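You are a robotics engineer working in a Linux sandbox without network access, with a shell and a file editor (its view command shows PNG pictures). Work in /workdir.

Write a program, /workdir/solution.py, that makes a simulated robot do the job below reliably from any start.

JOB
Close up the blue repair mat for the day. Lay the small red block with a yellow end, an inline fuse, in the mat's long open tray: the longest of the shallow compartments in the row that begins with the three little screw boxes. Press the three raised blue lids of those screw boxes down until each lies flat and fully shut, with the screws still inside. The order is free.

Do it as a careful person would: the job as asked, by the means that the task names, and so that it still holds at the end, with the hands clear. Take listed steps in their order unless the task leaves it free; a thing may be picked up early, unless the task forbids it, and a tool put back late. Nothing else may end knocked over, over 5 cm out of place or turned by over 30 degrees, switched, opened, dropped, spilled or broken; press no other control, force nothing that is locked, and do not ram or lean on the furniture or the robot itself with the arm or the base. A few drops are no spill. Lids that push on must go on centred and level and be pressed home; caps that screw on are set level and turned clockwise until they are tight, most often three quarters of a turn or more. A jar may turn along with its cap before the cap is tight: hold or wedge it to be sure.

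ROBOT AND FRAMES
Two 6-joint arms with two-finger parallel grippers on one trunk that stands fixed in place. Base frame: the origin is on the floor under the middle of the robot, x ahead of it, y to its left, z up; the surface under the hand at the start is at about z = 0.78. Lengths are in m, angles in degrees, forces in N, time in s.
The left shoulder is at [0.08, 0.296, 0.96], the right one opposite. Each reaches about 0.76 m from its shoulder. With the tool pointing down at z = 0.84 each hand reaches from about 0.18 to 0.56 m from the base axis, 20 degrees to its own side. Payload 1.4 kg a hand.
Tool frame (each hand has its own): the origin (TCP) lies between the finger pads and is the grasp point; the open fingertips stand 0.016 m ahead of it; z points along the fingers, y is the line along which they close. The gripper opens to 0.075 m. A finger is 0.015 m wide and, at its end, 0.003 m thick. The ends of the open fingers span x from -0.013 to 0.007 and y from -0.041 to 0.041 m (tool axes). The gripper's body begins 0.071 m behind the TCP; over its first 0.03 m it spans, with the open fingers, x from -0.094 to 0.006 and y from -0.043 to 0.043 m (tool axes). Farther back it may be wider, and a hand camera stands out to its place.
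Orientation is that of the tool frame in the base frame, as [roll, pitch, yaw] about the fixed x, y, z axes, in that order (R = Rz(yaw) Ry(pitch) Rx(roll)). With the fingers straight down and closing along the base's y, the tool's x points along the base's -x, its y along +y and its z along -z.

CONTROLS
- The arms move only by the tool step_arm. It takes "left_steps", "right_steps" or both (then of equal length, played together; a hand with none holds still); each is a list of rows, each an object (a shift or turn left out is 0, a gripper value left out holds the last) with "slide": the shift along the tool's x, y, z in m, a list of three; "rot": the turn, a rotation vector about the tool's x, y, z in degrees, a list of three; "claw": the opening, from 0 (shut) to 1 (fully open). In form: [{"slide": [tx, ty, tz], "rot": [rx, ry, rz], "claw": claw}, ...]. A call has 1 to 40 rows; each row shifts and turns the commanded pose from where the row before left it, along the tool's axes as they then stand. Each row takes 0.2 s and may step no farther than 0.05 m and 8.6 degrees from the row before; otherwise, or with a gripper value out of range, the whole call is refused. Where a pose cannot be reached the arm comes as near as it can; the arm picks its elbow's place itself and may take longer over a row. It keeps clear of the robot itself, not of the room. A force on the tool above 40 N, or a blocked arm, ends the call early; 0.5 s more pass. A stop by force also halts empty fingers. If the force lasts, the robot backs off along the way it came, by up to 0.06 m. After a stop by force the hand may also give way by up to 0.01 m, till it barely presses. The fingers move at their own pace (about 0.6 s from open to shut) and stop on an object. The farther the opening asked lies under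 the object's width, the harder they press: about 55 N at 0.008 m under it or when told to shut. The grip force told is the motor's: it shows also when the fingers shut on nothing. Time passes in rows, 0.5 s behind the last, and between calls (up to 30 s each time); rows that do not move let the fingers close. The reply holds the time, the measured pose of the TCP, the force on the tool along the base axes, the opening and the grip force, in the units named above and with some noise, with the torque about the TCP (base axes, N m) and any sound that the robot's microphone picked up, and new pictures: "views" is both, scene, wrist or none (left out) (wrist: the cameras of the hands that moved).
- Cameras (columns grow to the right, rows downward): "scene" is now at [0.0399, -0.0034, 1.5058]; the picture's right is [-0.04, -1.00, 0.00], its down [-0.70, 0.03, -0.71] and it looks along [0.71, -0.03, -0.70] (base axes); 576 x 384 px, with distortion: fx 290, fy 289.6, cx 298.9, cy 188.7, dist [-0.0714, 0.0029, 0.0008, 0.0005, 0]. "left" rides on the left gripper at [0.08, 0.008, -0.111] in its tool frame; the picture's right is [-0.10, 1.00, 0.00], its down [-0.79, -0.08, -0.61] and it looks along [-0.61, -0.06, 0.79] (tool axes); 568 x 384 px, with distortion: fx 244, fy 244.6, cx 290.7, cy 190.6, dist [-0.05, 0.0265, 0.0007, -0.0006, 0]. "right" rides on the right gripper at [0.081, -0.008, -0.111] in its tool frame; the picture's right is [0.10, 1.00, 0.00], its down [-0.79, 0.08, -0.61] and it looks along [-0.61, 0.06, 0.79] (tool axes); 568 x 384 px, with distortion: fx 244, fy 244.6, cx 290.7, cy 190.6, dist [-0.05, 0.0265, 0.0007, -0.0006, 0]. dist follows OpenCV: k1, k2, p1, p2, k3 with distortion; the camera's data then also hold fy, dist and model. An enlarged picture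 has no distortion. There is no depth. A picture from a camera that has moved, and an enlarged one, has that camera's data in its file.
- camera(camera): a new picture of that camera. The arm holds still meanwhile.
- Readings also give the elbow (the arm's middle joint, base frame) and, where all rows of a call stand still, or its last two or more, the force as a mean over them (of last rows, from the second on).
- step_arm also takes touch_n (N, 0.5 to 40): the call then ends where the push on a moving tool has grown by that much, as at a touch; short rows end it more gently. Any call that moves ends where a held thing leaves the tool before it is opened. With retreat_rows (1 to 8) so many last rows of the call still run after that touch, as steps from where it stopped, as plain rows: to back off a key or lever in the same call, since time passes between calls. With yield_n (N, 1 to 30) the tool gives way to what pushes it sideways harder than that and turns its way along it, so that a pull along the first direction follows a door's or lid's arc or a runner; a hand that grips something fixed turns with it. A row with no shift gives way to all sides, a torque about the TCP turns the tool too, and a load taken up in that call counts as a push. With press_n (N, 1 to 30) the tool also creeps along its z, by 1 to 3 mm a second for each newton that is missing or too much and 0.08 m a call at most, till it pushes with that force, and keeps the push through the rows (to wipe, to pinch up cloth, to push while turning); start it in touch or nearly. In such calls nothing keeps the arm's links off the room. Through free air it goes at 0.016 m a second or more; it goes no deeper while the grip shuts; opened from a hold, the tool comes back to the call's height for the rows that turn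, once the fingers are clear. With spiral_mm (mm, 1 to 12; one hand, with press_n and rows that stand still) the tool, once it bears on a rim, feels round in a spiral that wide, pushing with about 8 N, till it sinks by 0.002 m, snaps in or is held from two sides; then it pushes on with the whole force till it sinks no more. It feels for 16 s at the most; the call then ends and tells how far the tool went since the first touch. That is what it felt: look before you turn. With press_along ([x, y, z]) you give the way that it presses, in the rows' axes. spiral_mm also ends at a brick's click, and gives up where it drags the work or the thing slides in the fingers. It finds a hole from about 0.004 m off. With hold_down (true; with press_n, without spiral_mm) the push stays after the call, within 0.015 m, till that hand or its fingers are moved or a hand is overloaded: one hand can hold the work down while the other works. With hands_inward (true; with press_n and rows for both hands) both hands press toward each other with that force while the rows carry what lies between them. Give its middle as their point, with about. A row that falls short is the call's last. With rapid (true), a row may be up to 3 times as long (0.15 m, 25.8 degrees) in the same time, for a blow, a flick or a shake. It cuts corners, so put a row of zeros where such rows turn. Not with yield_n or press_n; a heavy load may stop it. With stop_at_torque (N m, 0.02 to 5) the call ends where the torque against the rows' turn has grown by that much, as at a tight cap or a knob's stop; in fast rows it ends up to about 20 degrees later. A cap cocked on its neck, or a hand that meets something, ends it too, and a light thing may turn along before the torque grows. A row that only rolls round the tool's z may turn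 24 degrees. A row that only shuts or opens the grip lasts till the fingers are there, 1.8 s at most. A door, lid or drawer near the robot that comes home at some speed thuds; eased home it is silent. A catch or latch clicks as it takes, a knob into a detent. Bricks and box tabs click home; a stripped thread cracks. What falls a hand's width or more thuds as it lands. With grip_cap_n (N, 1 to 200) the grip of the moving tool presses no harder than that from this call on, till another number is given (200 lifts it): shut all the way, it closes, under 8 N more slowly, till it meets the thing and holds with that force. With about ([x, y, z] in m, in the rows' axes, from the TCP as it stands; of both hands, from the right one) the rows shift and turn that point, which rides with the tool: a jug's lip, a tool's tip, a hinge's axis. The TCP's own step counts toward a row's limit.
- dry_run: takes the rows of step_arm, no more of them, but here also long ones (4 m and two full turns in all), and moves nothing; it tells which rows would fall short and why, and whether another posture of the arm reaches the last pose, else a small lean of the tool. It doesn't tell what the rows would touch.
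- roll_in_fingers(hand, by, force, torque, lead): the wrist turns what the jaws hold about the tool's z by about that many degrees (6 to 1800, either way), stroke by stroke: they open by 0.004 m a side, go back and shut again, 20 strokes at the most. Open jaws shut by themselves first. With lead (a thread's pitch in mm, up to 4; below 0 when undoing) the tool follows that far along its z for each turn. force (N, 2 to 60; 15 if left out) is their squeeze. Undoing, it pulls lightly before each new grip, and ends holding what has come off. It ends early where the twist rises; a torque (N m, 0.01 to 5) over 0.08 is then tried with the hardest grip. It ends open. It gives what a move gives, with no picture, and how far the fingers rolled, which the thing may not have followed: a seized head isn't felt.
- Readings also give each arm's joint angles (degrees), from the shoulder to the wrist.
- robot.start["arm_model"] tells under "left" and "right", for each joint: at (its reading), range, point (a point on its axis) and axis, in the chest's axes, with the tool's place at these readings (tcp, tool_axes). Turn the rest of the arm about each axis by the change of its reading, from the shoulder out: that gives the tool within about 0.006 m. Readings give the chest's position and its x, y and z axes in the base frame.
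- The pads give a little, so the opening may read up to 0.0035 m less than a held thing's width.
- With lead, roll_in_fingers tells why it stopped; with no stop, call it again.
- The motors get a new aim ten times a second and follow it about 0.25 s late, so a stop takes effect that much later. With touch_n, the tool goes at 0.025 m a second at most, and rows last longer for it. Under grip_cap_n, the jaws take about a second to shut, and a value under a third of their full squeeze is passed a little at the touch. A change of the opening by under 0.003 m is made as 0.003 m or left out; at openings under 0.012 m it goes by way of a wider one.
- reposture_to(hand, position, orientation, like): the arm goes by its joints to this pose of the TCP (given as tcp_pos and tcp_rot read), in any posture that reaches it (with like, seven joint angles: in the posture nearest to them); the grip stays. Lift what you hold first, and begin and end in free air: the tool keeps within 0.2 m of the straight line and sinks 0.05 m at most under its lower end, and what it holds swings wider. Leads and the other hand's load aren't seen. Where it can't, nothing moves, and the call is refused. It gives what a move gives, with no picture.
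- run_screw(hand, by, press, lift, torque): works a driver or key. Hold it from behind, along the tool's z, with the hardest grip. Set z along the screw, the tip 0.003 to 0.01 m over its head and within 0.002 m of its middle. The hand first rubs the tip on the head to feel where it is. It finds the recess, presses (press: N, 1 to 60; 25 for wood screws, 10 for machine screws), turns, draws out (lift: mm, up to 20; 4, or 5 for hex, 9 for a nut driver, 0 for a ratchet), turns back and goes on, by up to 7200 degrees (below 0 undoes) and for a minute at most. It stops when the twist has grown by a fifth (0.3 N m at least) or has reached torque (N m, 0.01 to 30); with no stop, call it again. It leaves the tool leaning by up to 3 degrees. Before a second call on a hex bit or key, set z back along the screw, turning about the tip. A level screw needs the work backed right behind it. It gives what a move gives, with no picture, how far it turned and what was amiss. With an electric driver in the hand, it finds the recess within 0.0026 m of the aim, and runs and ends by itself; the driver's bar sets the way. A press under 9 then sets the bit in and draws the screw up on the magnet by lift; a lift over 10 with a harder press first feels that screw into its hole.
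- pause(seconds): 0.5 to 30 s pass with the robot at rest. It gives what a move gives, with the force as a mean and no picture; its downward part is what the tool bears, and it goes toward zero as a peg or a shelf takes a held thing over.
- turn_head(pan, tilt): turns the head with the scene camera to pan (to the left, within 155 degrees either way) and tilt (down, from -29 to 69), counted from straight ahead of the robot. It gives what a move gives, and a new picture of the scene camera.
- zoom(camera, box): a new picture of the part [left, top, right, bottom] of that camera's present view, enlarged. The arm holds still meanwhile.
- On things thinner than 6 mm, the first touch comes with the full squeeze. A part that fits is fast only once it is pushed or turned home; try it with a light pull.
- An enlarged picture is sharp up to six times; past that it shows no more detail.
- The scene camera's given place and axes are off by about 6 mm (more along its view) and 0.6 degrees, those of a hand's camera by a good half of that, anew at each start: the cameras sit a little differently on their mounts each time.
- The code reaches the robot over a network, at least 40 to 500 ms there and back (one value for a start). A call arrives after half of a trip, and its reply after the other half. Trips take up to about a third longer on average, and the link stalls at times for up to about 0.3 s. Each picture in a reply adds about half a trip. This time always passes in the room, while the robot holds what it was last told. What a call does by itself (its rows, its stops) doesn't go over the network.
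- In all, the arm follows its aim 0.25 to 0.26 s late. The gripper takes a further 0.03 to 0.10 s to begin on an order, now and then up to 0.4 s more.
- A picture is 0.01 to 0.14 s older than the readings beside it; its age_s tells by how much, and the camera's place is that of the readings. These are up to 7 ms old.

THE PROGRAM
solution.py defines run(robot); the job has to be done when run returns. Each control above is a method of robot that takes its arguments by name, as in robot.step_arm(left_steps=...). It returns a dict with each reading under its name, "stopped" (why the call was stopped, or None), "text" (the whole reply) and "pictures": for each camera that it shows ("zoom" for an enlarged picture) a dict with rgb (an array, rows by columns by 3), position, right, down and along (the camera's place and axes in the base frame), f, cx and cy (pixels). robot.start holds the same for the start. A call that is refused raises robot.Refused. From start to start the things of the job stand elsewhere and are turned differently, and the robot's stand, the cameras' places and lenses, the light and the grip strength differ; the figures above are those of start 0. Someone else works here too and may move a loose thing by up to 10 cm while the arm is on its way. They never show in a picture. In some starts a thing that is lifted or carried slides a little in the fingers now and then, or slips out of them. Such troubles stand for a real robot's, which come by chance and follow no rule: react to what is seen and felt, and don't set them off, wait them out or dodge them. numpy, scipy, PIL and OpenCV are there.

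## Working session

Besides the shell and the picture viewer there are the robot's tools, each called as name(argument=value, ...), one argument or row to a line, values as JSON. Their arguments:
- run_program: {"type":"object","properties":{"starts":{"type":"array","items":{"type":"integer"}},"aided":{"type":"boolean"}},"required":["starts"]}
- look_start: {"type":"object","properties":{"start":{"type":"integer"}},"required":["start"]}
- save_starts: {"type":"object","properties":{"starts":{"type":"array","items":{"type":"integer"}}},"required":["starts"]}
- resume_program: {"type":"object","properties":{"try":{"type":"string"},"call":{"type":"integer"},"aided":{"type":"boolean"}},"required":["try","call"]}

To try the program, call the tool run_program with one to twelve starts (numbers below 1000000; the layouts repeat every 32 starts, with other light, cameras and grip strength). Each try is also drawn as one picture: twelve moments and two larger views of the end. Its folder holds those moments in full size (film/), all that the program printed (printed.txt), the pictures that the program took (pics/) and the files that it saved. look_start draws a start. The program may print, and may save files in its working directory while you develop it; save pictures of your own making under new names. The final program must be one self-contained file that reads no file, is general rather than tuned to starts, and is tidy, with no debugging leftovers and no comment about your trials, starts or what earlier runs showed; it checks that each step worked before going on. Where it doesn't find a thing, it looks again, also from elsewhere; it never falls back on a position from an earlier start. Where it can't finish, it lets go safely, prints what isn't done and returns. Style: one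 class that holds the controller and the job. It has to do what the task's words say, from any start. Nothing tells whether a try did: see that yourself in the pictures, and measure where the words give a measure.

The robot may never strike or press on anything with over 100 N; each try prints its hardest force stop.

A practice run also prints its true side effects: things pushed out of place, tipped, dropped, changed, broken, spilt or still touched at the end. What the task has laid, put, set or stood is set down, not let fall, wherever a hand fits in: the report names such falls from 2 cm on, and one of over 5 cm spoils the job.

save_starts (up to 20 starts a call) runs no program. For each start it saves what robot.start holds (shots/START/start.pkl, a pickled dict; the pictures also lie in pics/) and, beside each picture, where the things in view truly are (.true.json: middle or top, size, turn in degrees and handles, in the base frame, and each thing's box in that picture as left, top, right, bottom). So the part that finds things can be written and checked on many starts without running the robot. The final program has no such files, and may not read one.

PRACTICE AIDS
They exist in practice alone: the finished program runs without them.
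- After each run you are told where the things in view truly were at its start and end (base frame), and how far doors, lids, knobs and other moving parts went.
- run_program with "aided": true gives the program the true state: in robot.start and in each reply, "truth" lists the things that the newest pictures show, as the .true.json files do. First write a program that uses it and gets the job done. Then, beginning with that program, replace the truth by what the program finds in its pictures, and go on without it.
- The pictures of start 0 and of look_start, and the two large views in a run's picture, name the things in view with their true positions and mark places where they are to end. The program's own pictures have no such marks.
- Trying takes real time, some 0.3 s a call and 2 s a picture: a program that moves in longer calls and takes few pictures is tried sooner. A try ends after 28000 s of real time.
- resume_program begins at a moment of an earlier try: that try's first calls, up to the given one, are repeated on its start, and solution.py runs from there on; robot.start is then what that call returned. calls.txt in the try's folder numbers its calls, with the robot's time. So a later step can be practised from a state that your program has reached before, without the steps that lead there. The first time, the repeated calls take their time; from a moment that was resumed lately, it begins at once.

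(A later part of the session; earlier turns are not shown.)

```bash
        cost = (np.clip(1 - clearance.min(1) / 0.008, 0, 1.5) ** 2) * 6
        if len(clutter):
            distance = cKDTree(clutter).query(points[..., :2], distance_upper_bound=0.03)[0]
            clearance = np.maximum(distance, points[..., 2] - BENCH_Z - 0.04)
            cost += 10 * np.clip(1 - clearance.min(1) / 0.02, 0, 1) ** 2
        return cost

    def plan_grip(self, fuse, clutter, hands=HANDS, near_yaw=None):
        """The best way to take the fuse and lay it down: across its width, or by its ends.

        The fingers lean no more than the reach asks for, and keep that lean so that the fuse stays level.
        """
        width = FUSE_SIZE[1] if abs(fuse[2, 2]) > 0.7 else FUSE_SIZE[2]
        pitches = range(-20, 47, 2)
        options = np.array([(*option, width, width + room) for room in (0.026, 0.014) for option in itertools.product(
            (0, 180), (-16, -8, 0, 8, 16), pitches, (-12, -8, -4, 0, 4, 8, 12))]
            + [(turn, 0, pitch, 0, FUSE_SIZE[0], FUSE_SIZE[0] + room) for turn in (90, 270) for pitch in pitches
               for room in (0.022, 0.014)])
        turn, skew, pitch, roll, size, gap = options.T
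        by_ends = turn % 180 != 0
        yaw = wrap(heading(fuse) + turn + skew)
        grips = np.c_[np.tile([*fuse[:2, 3], self.floor_under(fuse[:3, 3]) + 0.003], (len(yaw), 1)), yaw, pitch, roll]
        cost = ((pitch / np.where(pitch > 0, 24, 12)) ** 2 + np.clip(pitch - 36, 0, None) / 4 + (roll / 7) ** 2
                + (skew / 11) ** 2 + 2.0 * by_ends + 0.7 * (gap - size < 0.02) + self.crowding(grips, gap, clutter))
        if near_yaw is not None:
            cost += ((yaw - near_yaw) / 60) ** 2
        best, best_cost = None, np.inf
        for hand, side in itertools.product(hands, (90, -90)):
            lay_yaw = np.where(by_ends, 0, side) + heading(self.mat)
            lays = np.c_[np.tile(apply(self.mat, TRAY_MIDDLE), (len(yaw), 1)), lay_yaw, pitch, 0 * roll]
            margin = np.min([self.reach_margin(hand, poses) for poses in (
                grips, self.backed_off(grips, HOVER), raised((grips + lays) / 2, CARRY), raised(lays, CARRY), lays)], axis=0)
            total = cost + 4 * np.clip(1 - margin / 0.018, 0, None) ** 2 + np.abs(yaw - lay_yaw) / 400
            total[margin < 0.001] = np.inf
            i = total.argmin()
            if total[i] < best_cost:
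                best_cost = total[i]
                best = {"hand": hand, "angles": grips[i, 3:], "turn": turn[i] + skew[i], "lay_yaw": lay_yaw[i],
                        "size": size[i], "gap": gap[i]}
        if best is None:
            raise RuntimeError("the fuse is out of reach")
        return best

    def grip_pose(self, fuse, plan):
        """The fingertips on the floor at the fuse, a little toward its red body when they take it across."""
        yaw = plan["angles"][0] + wrap(heading(fuse) + plan["turn"] - plan["angles"][0])
        place = apply(fuse, [0 if plan["size"] == FUSE_SIZE[0] else -0.004, 0, 0])
        lean = np.sin(np.radians(plan["angles"][1]))
        ahead = 0.005 * lean * np.array([np.cos(np.radians(yaw)), np.sin(np.radians(yaw))])
        return np.r_[place[:2] + ahead, self.floor_under(place) + 0.006 * abs(lean), yaw, plan["angles"][1:]]

    def approach_fuse(self, fuse, clutter, plan):
        """Brings the open fingers just over the fuse, following it by the hand's camera."""
        hand = plan["hand"]
        hover = self.backed_off(self.grip_pose(fuse, plan)[None], HOVER)[0]
        lookout = np.r_[apply(self.mat, [0.11, np.clip(apply(inverse(self.mat), hover[:3])[1], -0.1, 0.1), 0.07]), hover[3:]]
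        if self.reach_margin(hand, lookout[None])[0] > 0.005:
            self.move(hand, lookout, gap=plan["gap"])
            self.locate_hand(hand)
        self.move(hand, hover, gap=plan["gap"])
        height = HOVER
        for _ in range(6):
            seen = self.fuse_from_hand(hand, fuse[:3, 3])
            if seen is None:
                raise RuntimeError("the hand's camera doesn't find the fuse")
            moved = np.linalg.norm(seen[:2, 3] - fuse[:2, 3]) > 0.02 or abs(wrap(heading(seen) - heading(fuse))) > 12
            fuse = seen
            if moved:
                raise RuntimeError("the fuse has moved")
            grip = self.grip_pose(fuse, plan)
            if height < HOVER and np.linalg.norm(self.pose(hand)[:2] - grip[:2]) < 0.003:
                break
            height = 0.028 if height == HOVER else 0.018
            self.move(hand, raised(grip, height), pace=0.012)
        return fuse

    def holds_fuse(self, hand, plan):
        return plan["size"] - 0.008 < self.gap(hand) < plan["size"] + 0.006

    def pick_fuse(self, fuse, plan):
        """Grips and lifts the fuse. Gives its frame in the tool frame."""
        hand = plan["hand"]
        grip = self.grip_pose(fuse, plan)
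        self.move(hand, raised(grip, 0.010), pace=0.006)
        if self.touch_down(hand, grip[2]) > 0.008:
            raise RuntimeError("a finger met something beside the fuse")
        self.set_gap(hand, 0)
        self.holding = hand
        if not self.holds_fuse(hand, plan):
            raise RuntimeError("the fingers missed the fuse")
        pose = self.pose(hand)
        pose[3] += wrap(heading(fuse) + 90 * round(plan["turn"] / 90) - pose[3])
        pose[5] = 0
        held = inverse(tool_frame(np.r_[grip[:3], pose[3:]])) @ fuse
        held[1, 3] = 0
        self.move(hand, self.backed_off(np.r_[self.pose(hand)[:2], grip[2], self.pose(hand)[3:]][None], CARRY)[0], pace=0.01)
        if not self.holds_fuse(hand, plan):
            raise RuntimeError("the fuse slipped out")
        return held

    def lay_pose(self, held, plan):
        """The pose that has the held fuse along the middle of the tray, with the lowest point on its floor."""
        pose = np.r_[0, 0, 0, plan["lay_yaw"], plan["angles"][1], 0]
        pose[3] += (heading(self.mat) - heading(tool_frame(pose) @ held)) % 180 - 90
        fuse = tool_frame(pose) @ held
        lowest = min(apply(fuse, CORNERS * (FUSE_SIZE / 2 - 0.001))[:, 2].min() - 0.001,
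                     -0.006 * abs(np.sin(np.radians(pose[4]))))
        pose[:3] = apply(self.mat, TRAY_MIDDLE) - [*fuse[:2, 3], lowest]
        return pose

    def lay_fuse(self, held, plan):
        hand = plan["hand"]
        self.move(hand, raised(self.lay_pose(held, plan), CARRY - 0.003), pace=0.02)
        for height in (0.020, 0.012, 0.012, 0.012):
            if not self.holds_fuse(hand, plan):
                raise RuntimeError("the fuse slipped out")
            if not self.locate_hand(hand):
                raise RuntimeError("the mat isn't where it was")
            held = self.fuse_in_hand(hand, held)
            goal = self.lay_pose(held, plan)
            if height < 0.02 and np.linalg.norm(self.pose(hand)[:2] - goal[:2]) < 0.003:
                break
            self.move(hand, raised(goal, height), pace=0.008)
        self.touch_down(hand, goal[2])
        self.let_go(hand)

    def let_go(self, hand):
        """Opens the fingers just enough and draws them straight up."""
        self.set_gap(hand, self.gap(hand) + 0.013)
        self.holding = None
        self.move(hand, raised(self.pose(hand), 0.035), pace=0.01)

    def put_fuse_away(self, fuse, clutter):
        hand = self.plan_grip(fuse, clutter)["hand"]
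        self.bring_over_mat(hand)
        plan = self.plan_grip(fuse, clutter, [hand])
        fuse = self.approach_fuse(fuse, clutter, plan)
        self.lay_fuse(self.pick_fuse(fuse, plan), plan)
        self.park(hand)

    # ---------------------------------------------------------------- the job

    def survey(self):
        """The lids that are open and the fuse with its surroundings, from the first view that shows all."""
        lids = None
        for pan, tilt in HEAD_VIEWS:
            if self.find_mat(pan, tilt):
                lids = self.open_lids() if lids is None else lids
                found = self.find_fuse()
                if found:
                    return (lids, *found)
        if lids is None:
            raise RuntimeError("the mat isn't in sight")
        return lids, None, None

    def clear_hands(self):
        """Sets down what is held and parks both hands."""
        hand = self.holding
        if hand:
            if self.gap(hand) > 0.005:
                self.touch_down(hand, self.floor_under(self.pose(hand)[:3]))
            self.let_go(hand)
        for hand in HANDS:
            self.park(hand)

    def run(self):
        undone = ["nothing could be checked"]
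        lid_rounds = fuse_rounds = 0
        for _ in range(14):
            try:
                self.clear_hands()
                lids, fuse, clutter = self.survey()
                stowed = fuse is not None and self.in_tray(fuse)
                undone = [f"lid {lid + 1} isn't shut" for lid in lids] + ["the fuse isn't in the tray"] * (not stowed)
                if lids and lid_rounds < 4:
                    lid_rounds += 1
                    self.shut_lids(lids)
                elif not stowed and fuse_rounds < 7:
                    fuse_rounds += 1
                    if fuse is None:
                        raise RuntimeError("the fuse isn't in sight")
                    self.put_fuse_away(fuse, clutter)
                else:
                    break
            except (RuntimeError, self.robot.Refused) as trouble:
                print("Looking again:", trouble)
        print("Not done: " + "; ".join(undone) if undone else "Done: the lids are shut and the fuse lies in the tray.")


def run(robot):
    RepairMatJob(robot).run()
E
cat > dev.py <<'E'


# ======== development wrapper ========
import pickle, traceback, inspect, time
np.set_printoptions(precision=1, suppress=True, linewidth=220)
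LOG=[]; TRUTH={}
class Spy:
    def __init__(s, robot):
        s.r=robot; s.start=robot.start; s.Refused=robot.Refused; s.note(robot.start,'start',{})
    def note(s,x,name,kw):
        fr=[f.function for f in inspect.stack()[2:7]]
        x2=dict(x); x2['call']=name; x2['tag']='/'.join(f for f in fr[::-1] if f not in('run','call','<module>','wrapped')); x2['kw']={k:v for k,v in kw.items() if 'steps' not in k}
        LOG.append(x2); TRUTH.update({t['name']:t for t in x.get('truth',[]) or []})
    def __getattr__(s,name):
        def call(**kw):
            x=getattr(s.r,name)(**kw); s.note(x,name,kw); return x
        return call
def P(*a): print(f'[{len(LOG)-1}]',*a)
def fz(T): return None if T is None else np.r_[T[:3,3]*1000,Rotation.from_matrix(T[:3,:3]).as_euler('ZYX',degrees=True)]
def pz(p): return np.r_[p[:3]*1000,p[3:]]
def tf():
    t=TRUTH.get('inline fuse'); return t and (t['centre'],t['yaw'],t['tilt'])
def hook(name,after):
    f=getattr(RepairMatJob,name)
    def wrapped(self,*a,**k):
        r=f(self,*a,**k); after(self,r,*a,**k); return r
    setattr(RepairMatJob,name,wrapped)
def a_move(s,r,hand,*way,**k):
    st=s.state; P('   move',hand[0],'t',st['time'],'at',pz(s.pose(hand)),'err',(s.pose(hand)-way[-1])[:3]*1000,'F',st[hand+'_force'],'gap',s.gap(hand),'touch' if r else '',k.get('touch') or '',[l for l in st['text'].split('\n') if 'heard' in l or 'short' in l] or '',[TRUTH.get(n+' screw box lid',{}).get('now') for n in('first','second','third')] if TRUTH and k.get('touch',0)>10 else '')
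hook('move',a_move)
hook('locate_hand',lambda s,r,h,**k:P('locate',h,r,np.r_[s.error[h][:3]*1000,np.degrees(s.error[h][3:])]))
hook('calibrate_camera',lambda s,r,h:P('calib',h,(s.mount[h]-s.given_mount[h])[:3,3]*1000))
hook('find_mat',lambda s,r,*a:P('mat',r,fz(s.mat),TRUTH.get('silicone repair mat',{}).get('centre')))
hook('lid_readings',lambda s,r:P('lids',[(round(a*1000,1),round(float(b),2)) for a,b in r],s.latched))
hook('find_fuse',lambda s,r:P('fuse scene',r and fz(r[0]),r and len(r[1]),'in mat',r and fz(inverse(s.mat)@r[0])[:2],tf()))
hook('fuse_from_hand',lambda s,r,*a:P('fuse hand',fz(r),tf()))
hook('fuse_in_hand',lambda s,r,h,e:P('held',fz(r),'SAME' if r is e else np.r_[difference(r,e,np.zeros(3))[:3]*1000,np.degrees(difference(r,e,np.zeros(3))[3:])],tf()))
hook('plan_grip',lambda s,r,*a,**k:P('plan',{k:(v if isinstance(v,(str,np.ndarray)) else round(float(v),3)) for k,v in r.items()}))
hook('touch_down',lambda s,r,*a:P('touch_down',round(r*1000,1)))
hook('set_gap',lambda s,r,h,g:P('gap',g,s.gap(h),s.state[h+'_finger_force'],tf()))
hook('lid_stance',lambda s,r,*a:P('stance',r))
def run(robot):
    try: RepairMatJob(Spy(robot)).run()
    except Exception: traceback.print_exc(); print(traceback.format_exc())
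    pickle.dump(LOG,open('log.pkl','wb')); print('-\n'*800)
E
cat > mk.sh <<'E'
cat main.py dev.py > solution.py; python3 -c "import ast;ast.parse(open('solution.py').read())"
E
sh mk.sh; cat > t3.py <<'E'
import pickle,types,time
from main import *
from kin import Arm,truth,tool
np.set_printoptions(precision=1,suppress=True,linewidth=200)
for s in range(32):
    st=pickle.load(open(f'shots/{s}/start.pkl','rb')); T=truth(s); f=T['inline fuse']
    j=RepairMatJob(types.SimpleNamespace(start=st)); j.mat=level_frame([*T['silicone repair mat']['centre'][:2],0.789],0)
    t=time.time(); p=j.plan_grip(level_frame(f['centre'],f['yaw']),np.zeros((0,2))); g=j.grip_pose(level_frame(f['centre'],f['yaw']),p)
    A=Arm(st,p['hand']); Tt=tool_frame(g); q0=A.at.copy(); az=np.arctan2(g[1]-A.pt[0][1],g[0]-0.06); sg=1 if p['hand']=='right' else -1
    q0[0]=sg*az; q0[5]=np.clip(sg*((az-np.radians(g[3])+np.pi)%(2*np.pi)-np.pi),-2,2); q=A.ik(Tt[:3,3],Tt[:3,:3],q0)
    print(s,f['centre'][:2],f['yaw'],p['hand'],p['angles'],p['turn'],p['lay_yaw'],round(p['gap'],3),'m',j.reach_margin(p['hand'],g[None])*1000,None if q is None else np.degrees(q).round(),j.lid_stance([0,1,2]),round(time.time()-t,1))
E
python3 t3.py
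```

```text
0 [0.567, 0.047] 144.0 left [-36.  24.   0.] 180.0 -90.0 0.046 m [21.1] [26. 65. 47. 44. 86. -9.] ('left', 12) 0.2
1 [0.536, -0.221] 102.0 right [102.   0.   0.] 0.0 90.0 0.046 m [47.5] [ 14.  56.  63.  60.  90. -88.] ('left', 12) 0.2
2 [0.597, -0.073] -39.0 right [-31.  32.   4.] 8.0 90.0 0.046 m [19.6] [ 27.  66.  46.  46. 114.  52.] ('left', 30) 0.2
3 [0.571, -0.211] 90.0 right [-90.   0.   4.] 180.0 -90.0 0.046 m [35.2] [ 5. 60. 56. 59. 90. 95.] ('left', 12) 0.2
4 [0.53, -0.099] 107.0 right [107.   0.  -4.] 0.0 90.0 0.046 m [30.8] [ 28.  62.  54.  61.  91. -79.] ('left', 12) 0.2
5 [0.602, -0.09] 80.0 right [72. 30. -4.] -8.0 90.0 0.046 m [20.1] [ 18.  66.  46.  46.  69. -49.] ('left', 12) 0.2
6 [0.606, -0.132] -30.0 right [-30.  26.   4.] 0.0 90.0 0.046 m [22.9] [ 19.  65.  48.  47. 107.  45.] ('left', 12) 0.2
7 [0.58, -0.236] -2.0 right [-2. 14.  0.] 0.0 -90.0 0.046 m [27.5] [ 7. 62. 51. 53. 92.  9.] ('left', 20) 0.2
8 [0.509, -0.335] -95.0 right [-87.   0.   0.] 8.0 -90.0 0.046 m [66.4] [-9. 50. 75. 55. 90. 78.] ('left', 20) 0.2
9 [0.582, -0.275] 76.0 right [-104.    0.    4.] 180.0 -90.0 0.046 m [32.3] [ -2.  60.  57.  59.  91. 102.] ('left', 22) 0.2
10 [0.616, -0.171] 15.0 right [15. 24.  0.] 0.0 90.0 0.046 m [26.1] [13. 63. 50. 42. 89. -2.] ('left', 20) 0.2
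11 [0.563, -0.16] 176.0 right [-4. 14.  0.] 180.0 90.0 0.046 m [21.2] [15. 65. 47. 56. 95. 19.] ('left', 12) 0.2
12 [0.531, -0.011] -48.0 left [-48.  24.   0.] 0.0 -90.0 0.046 m [29.9] [ 32.  62.  53.  42.  84. -14.] ('left', 12) 0.2
13 [0.614, -0.173] -1.0 right [-1. 24.  0.] 0.0 90.0 0.046 m [26.2] [14. 63. 50. 43. 96. 14.] ('left', 12) 0.2
14 [0.629, -0.232] -23.0 right [-23.  26.   0.] 0.0 90.0 0.046 m [21.9] [  9.  65.  47.  45. 103.  29.] ('left', 12) 0.2
15 [0.552, -0.079] 136.0 right [136.  -4.  -4.] 0.0 90.0 0.046 m [21.7] [  29.   63.   51.   61.   93. -107.] ('left', 12) 0.2
16 [0.57, 0.002] 67.0 right [67. 32.  0.] 0.0 90.0 0.046 m [18.4] [ 27.  67.  45.  43.  70. -36.] ('left', 12) 0.2
17 [0.636, -0.182] 23.0 right [23. 26.  0.] 0.0 90.0 0.046 m [16.1] [ 11.  68.  42.  44.  85. -11.] ('left', 12) 0.2
18 [0.591, -0.224] 27.0 right [27. 18.  0.] 0.0 90.0 0.046 m [31.] [  8.  61.  54.  48.  84. -19.] ('left', 22) 0.2
19 [0.634, -0.201] 134.0 right [-46.  32.   4.] 180.0 90.0 0.046 m [14.4] [ 14.  69.  41.  49. 115.  54.] ('left', 20) 0.2
20 [0.538, -0.204] -113.0 right [67.  6.  0.] 180.0 90.0 0.046 m [29.7] [ 14.  61.  53.  62.  85. -53.] ('left', 12) 0.2
21 [0.603, -0.133] -126.0 right [54. 26.  0.] 180.0 90.0 0.046 m [15.6] [ 15.  68.  42.  50.  74. -36.] ('left', 20) 0.2
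22 [0.579, -0.193] 114.0 right [114.  -2.  -4.] 0.0 90.0 0.046 m [26.5] [ 16.  63.  51.  62.  91. -98.] ('left', 20) 0.2
23 [0.581, -0.103] 168.0 right [-12.  22.   0.] 180.0 -90.0 0.046 m [14.7] [ 22.  68.  41.  53. 102.  32.] ('left', 20) 0.2
24 [0.524, -0.163] 71.0 right [71.  4.  0.] 0.0 90.0 0.046 m [32.7] [ 19.  60.  55.  62.  87. -52.] ('left', 12) 0.2
25 [0.56, -0.017] -74.0 left [-74.  34.   0.] 0.0 -90.0 0.046 m [19.2] [ 28.  67.  45.  43.  66. -41.] ('left', 12) 0.2
26 [0.658, -0.012] 116.0 right [26. 44.  0.] 270.0 0.0 0.075 m [13.7] [26. 73. 40. 23. 90. -0.] ('left', 18) 0.2
27 [0.639, -0.033] -123.0 right [49. 38. -4.] 172.0 90.0 0.046 m [9.2] [ 23.  73.  35.  35.  78. -21.] ('left', 12) 0.2
28 [0.518, -0.071] 113.0 right [-67.   0.   4.] 180.0 -90.0 0.046 m [36.8] [21. 60. 57. 59. 90. 88.] ('left', 12) 0.2
29 [0.639, -0.148] 140.0 right [-32.  34.   4.] 188.0 90.0 0.046 m [15.1] [ 18.  69.  42.  43. 113.  44.] ('left', 20) 0.2
30 [0.559, -0.057] 138.0 right [138.  -2.  -8.] 0.0 90.0 0.046 m [19.1] [  30.   64.   50.   58.   89. -108.] ('left', 20) 0.2
31 [0.615, -0.203] -121.0 right [59. 24. -4.] 180.0 90.0 0.046 m [18.5] [  9.  66.  45.  50.  74. -47.] ('left', 30) 0.2
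```

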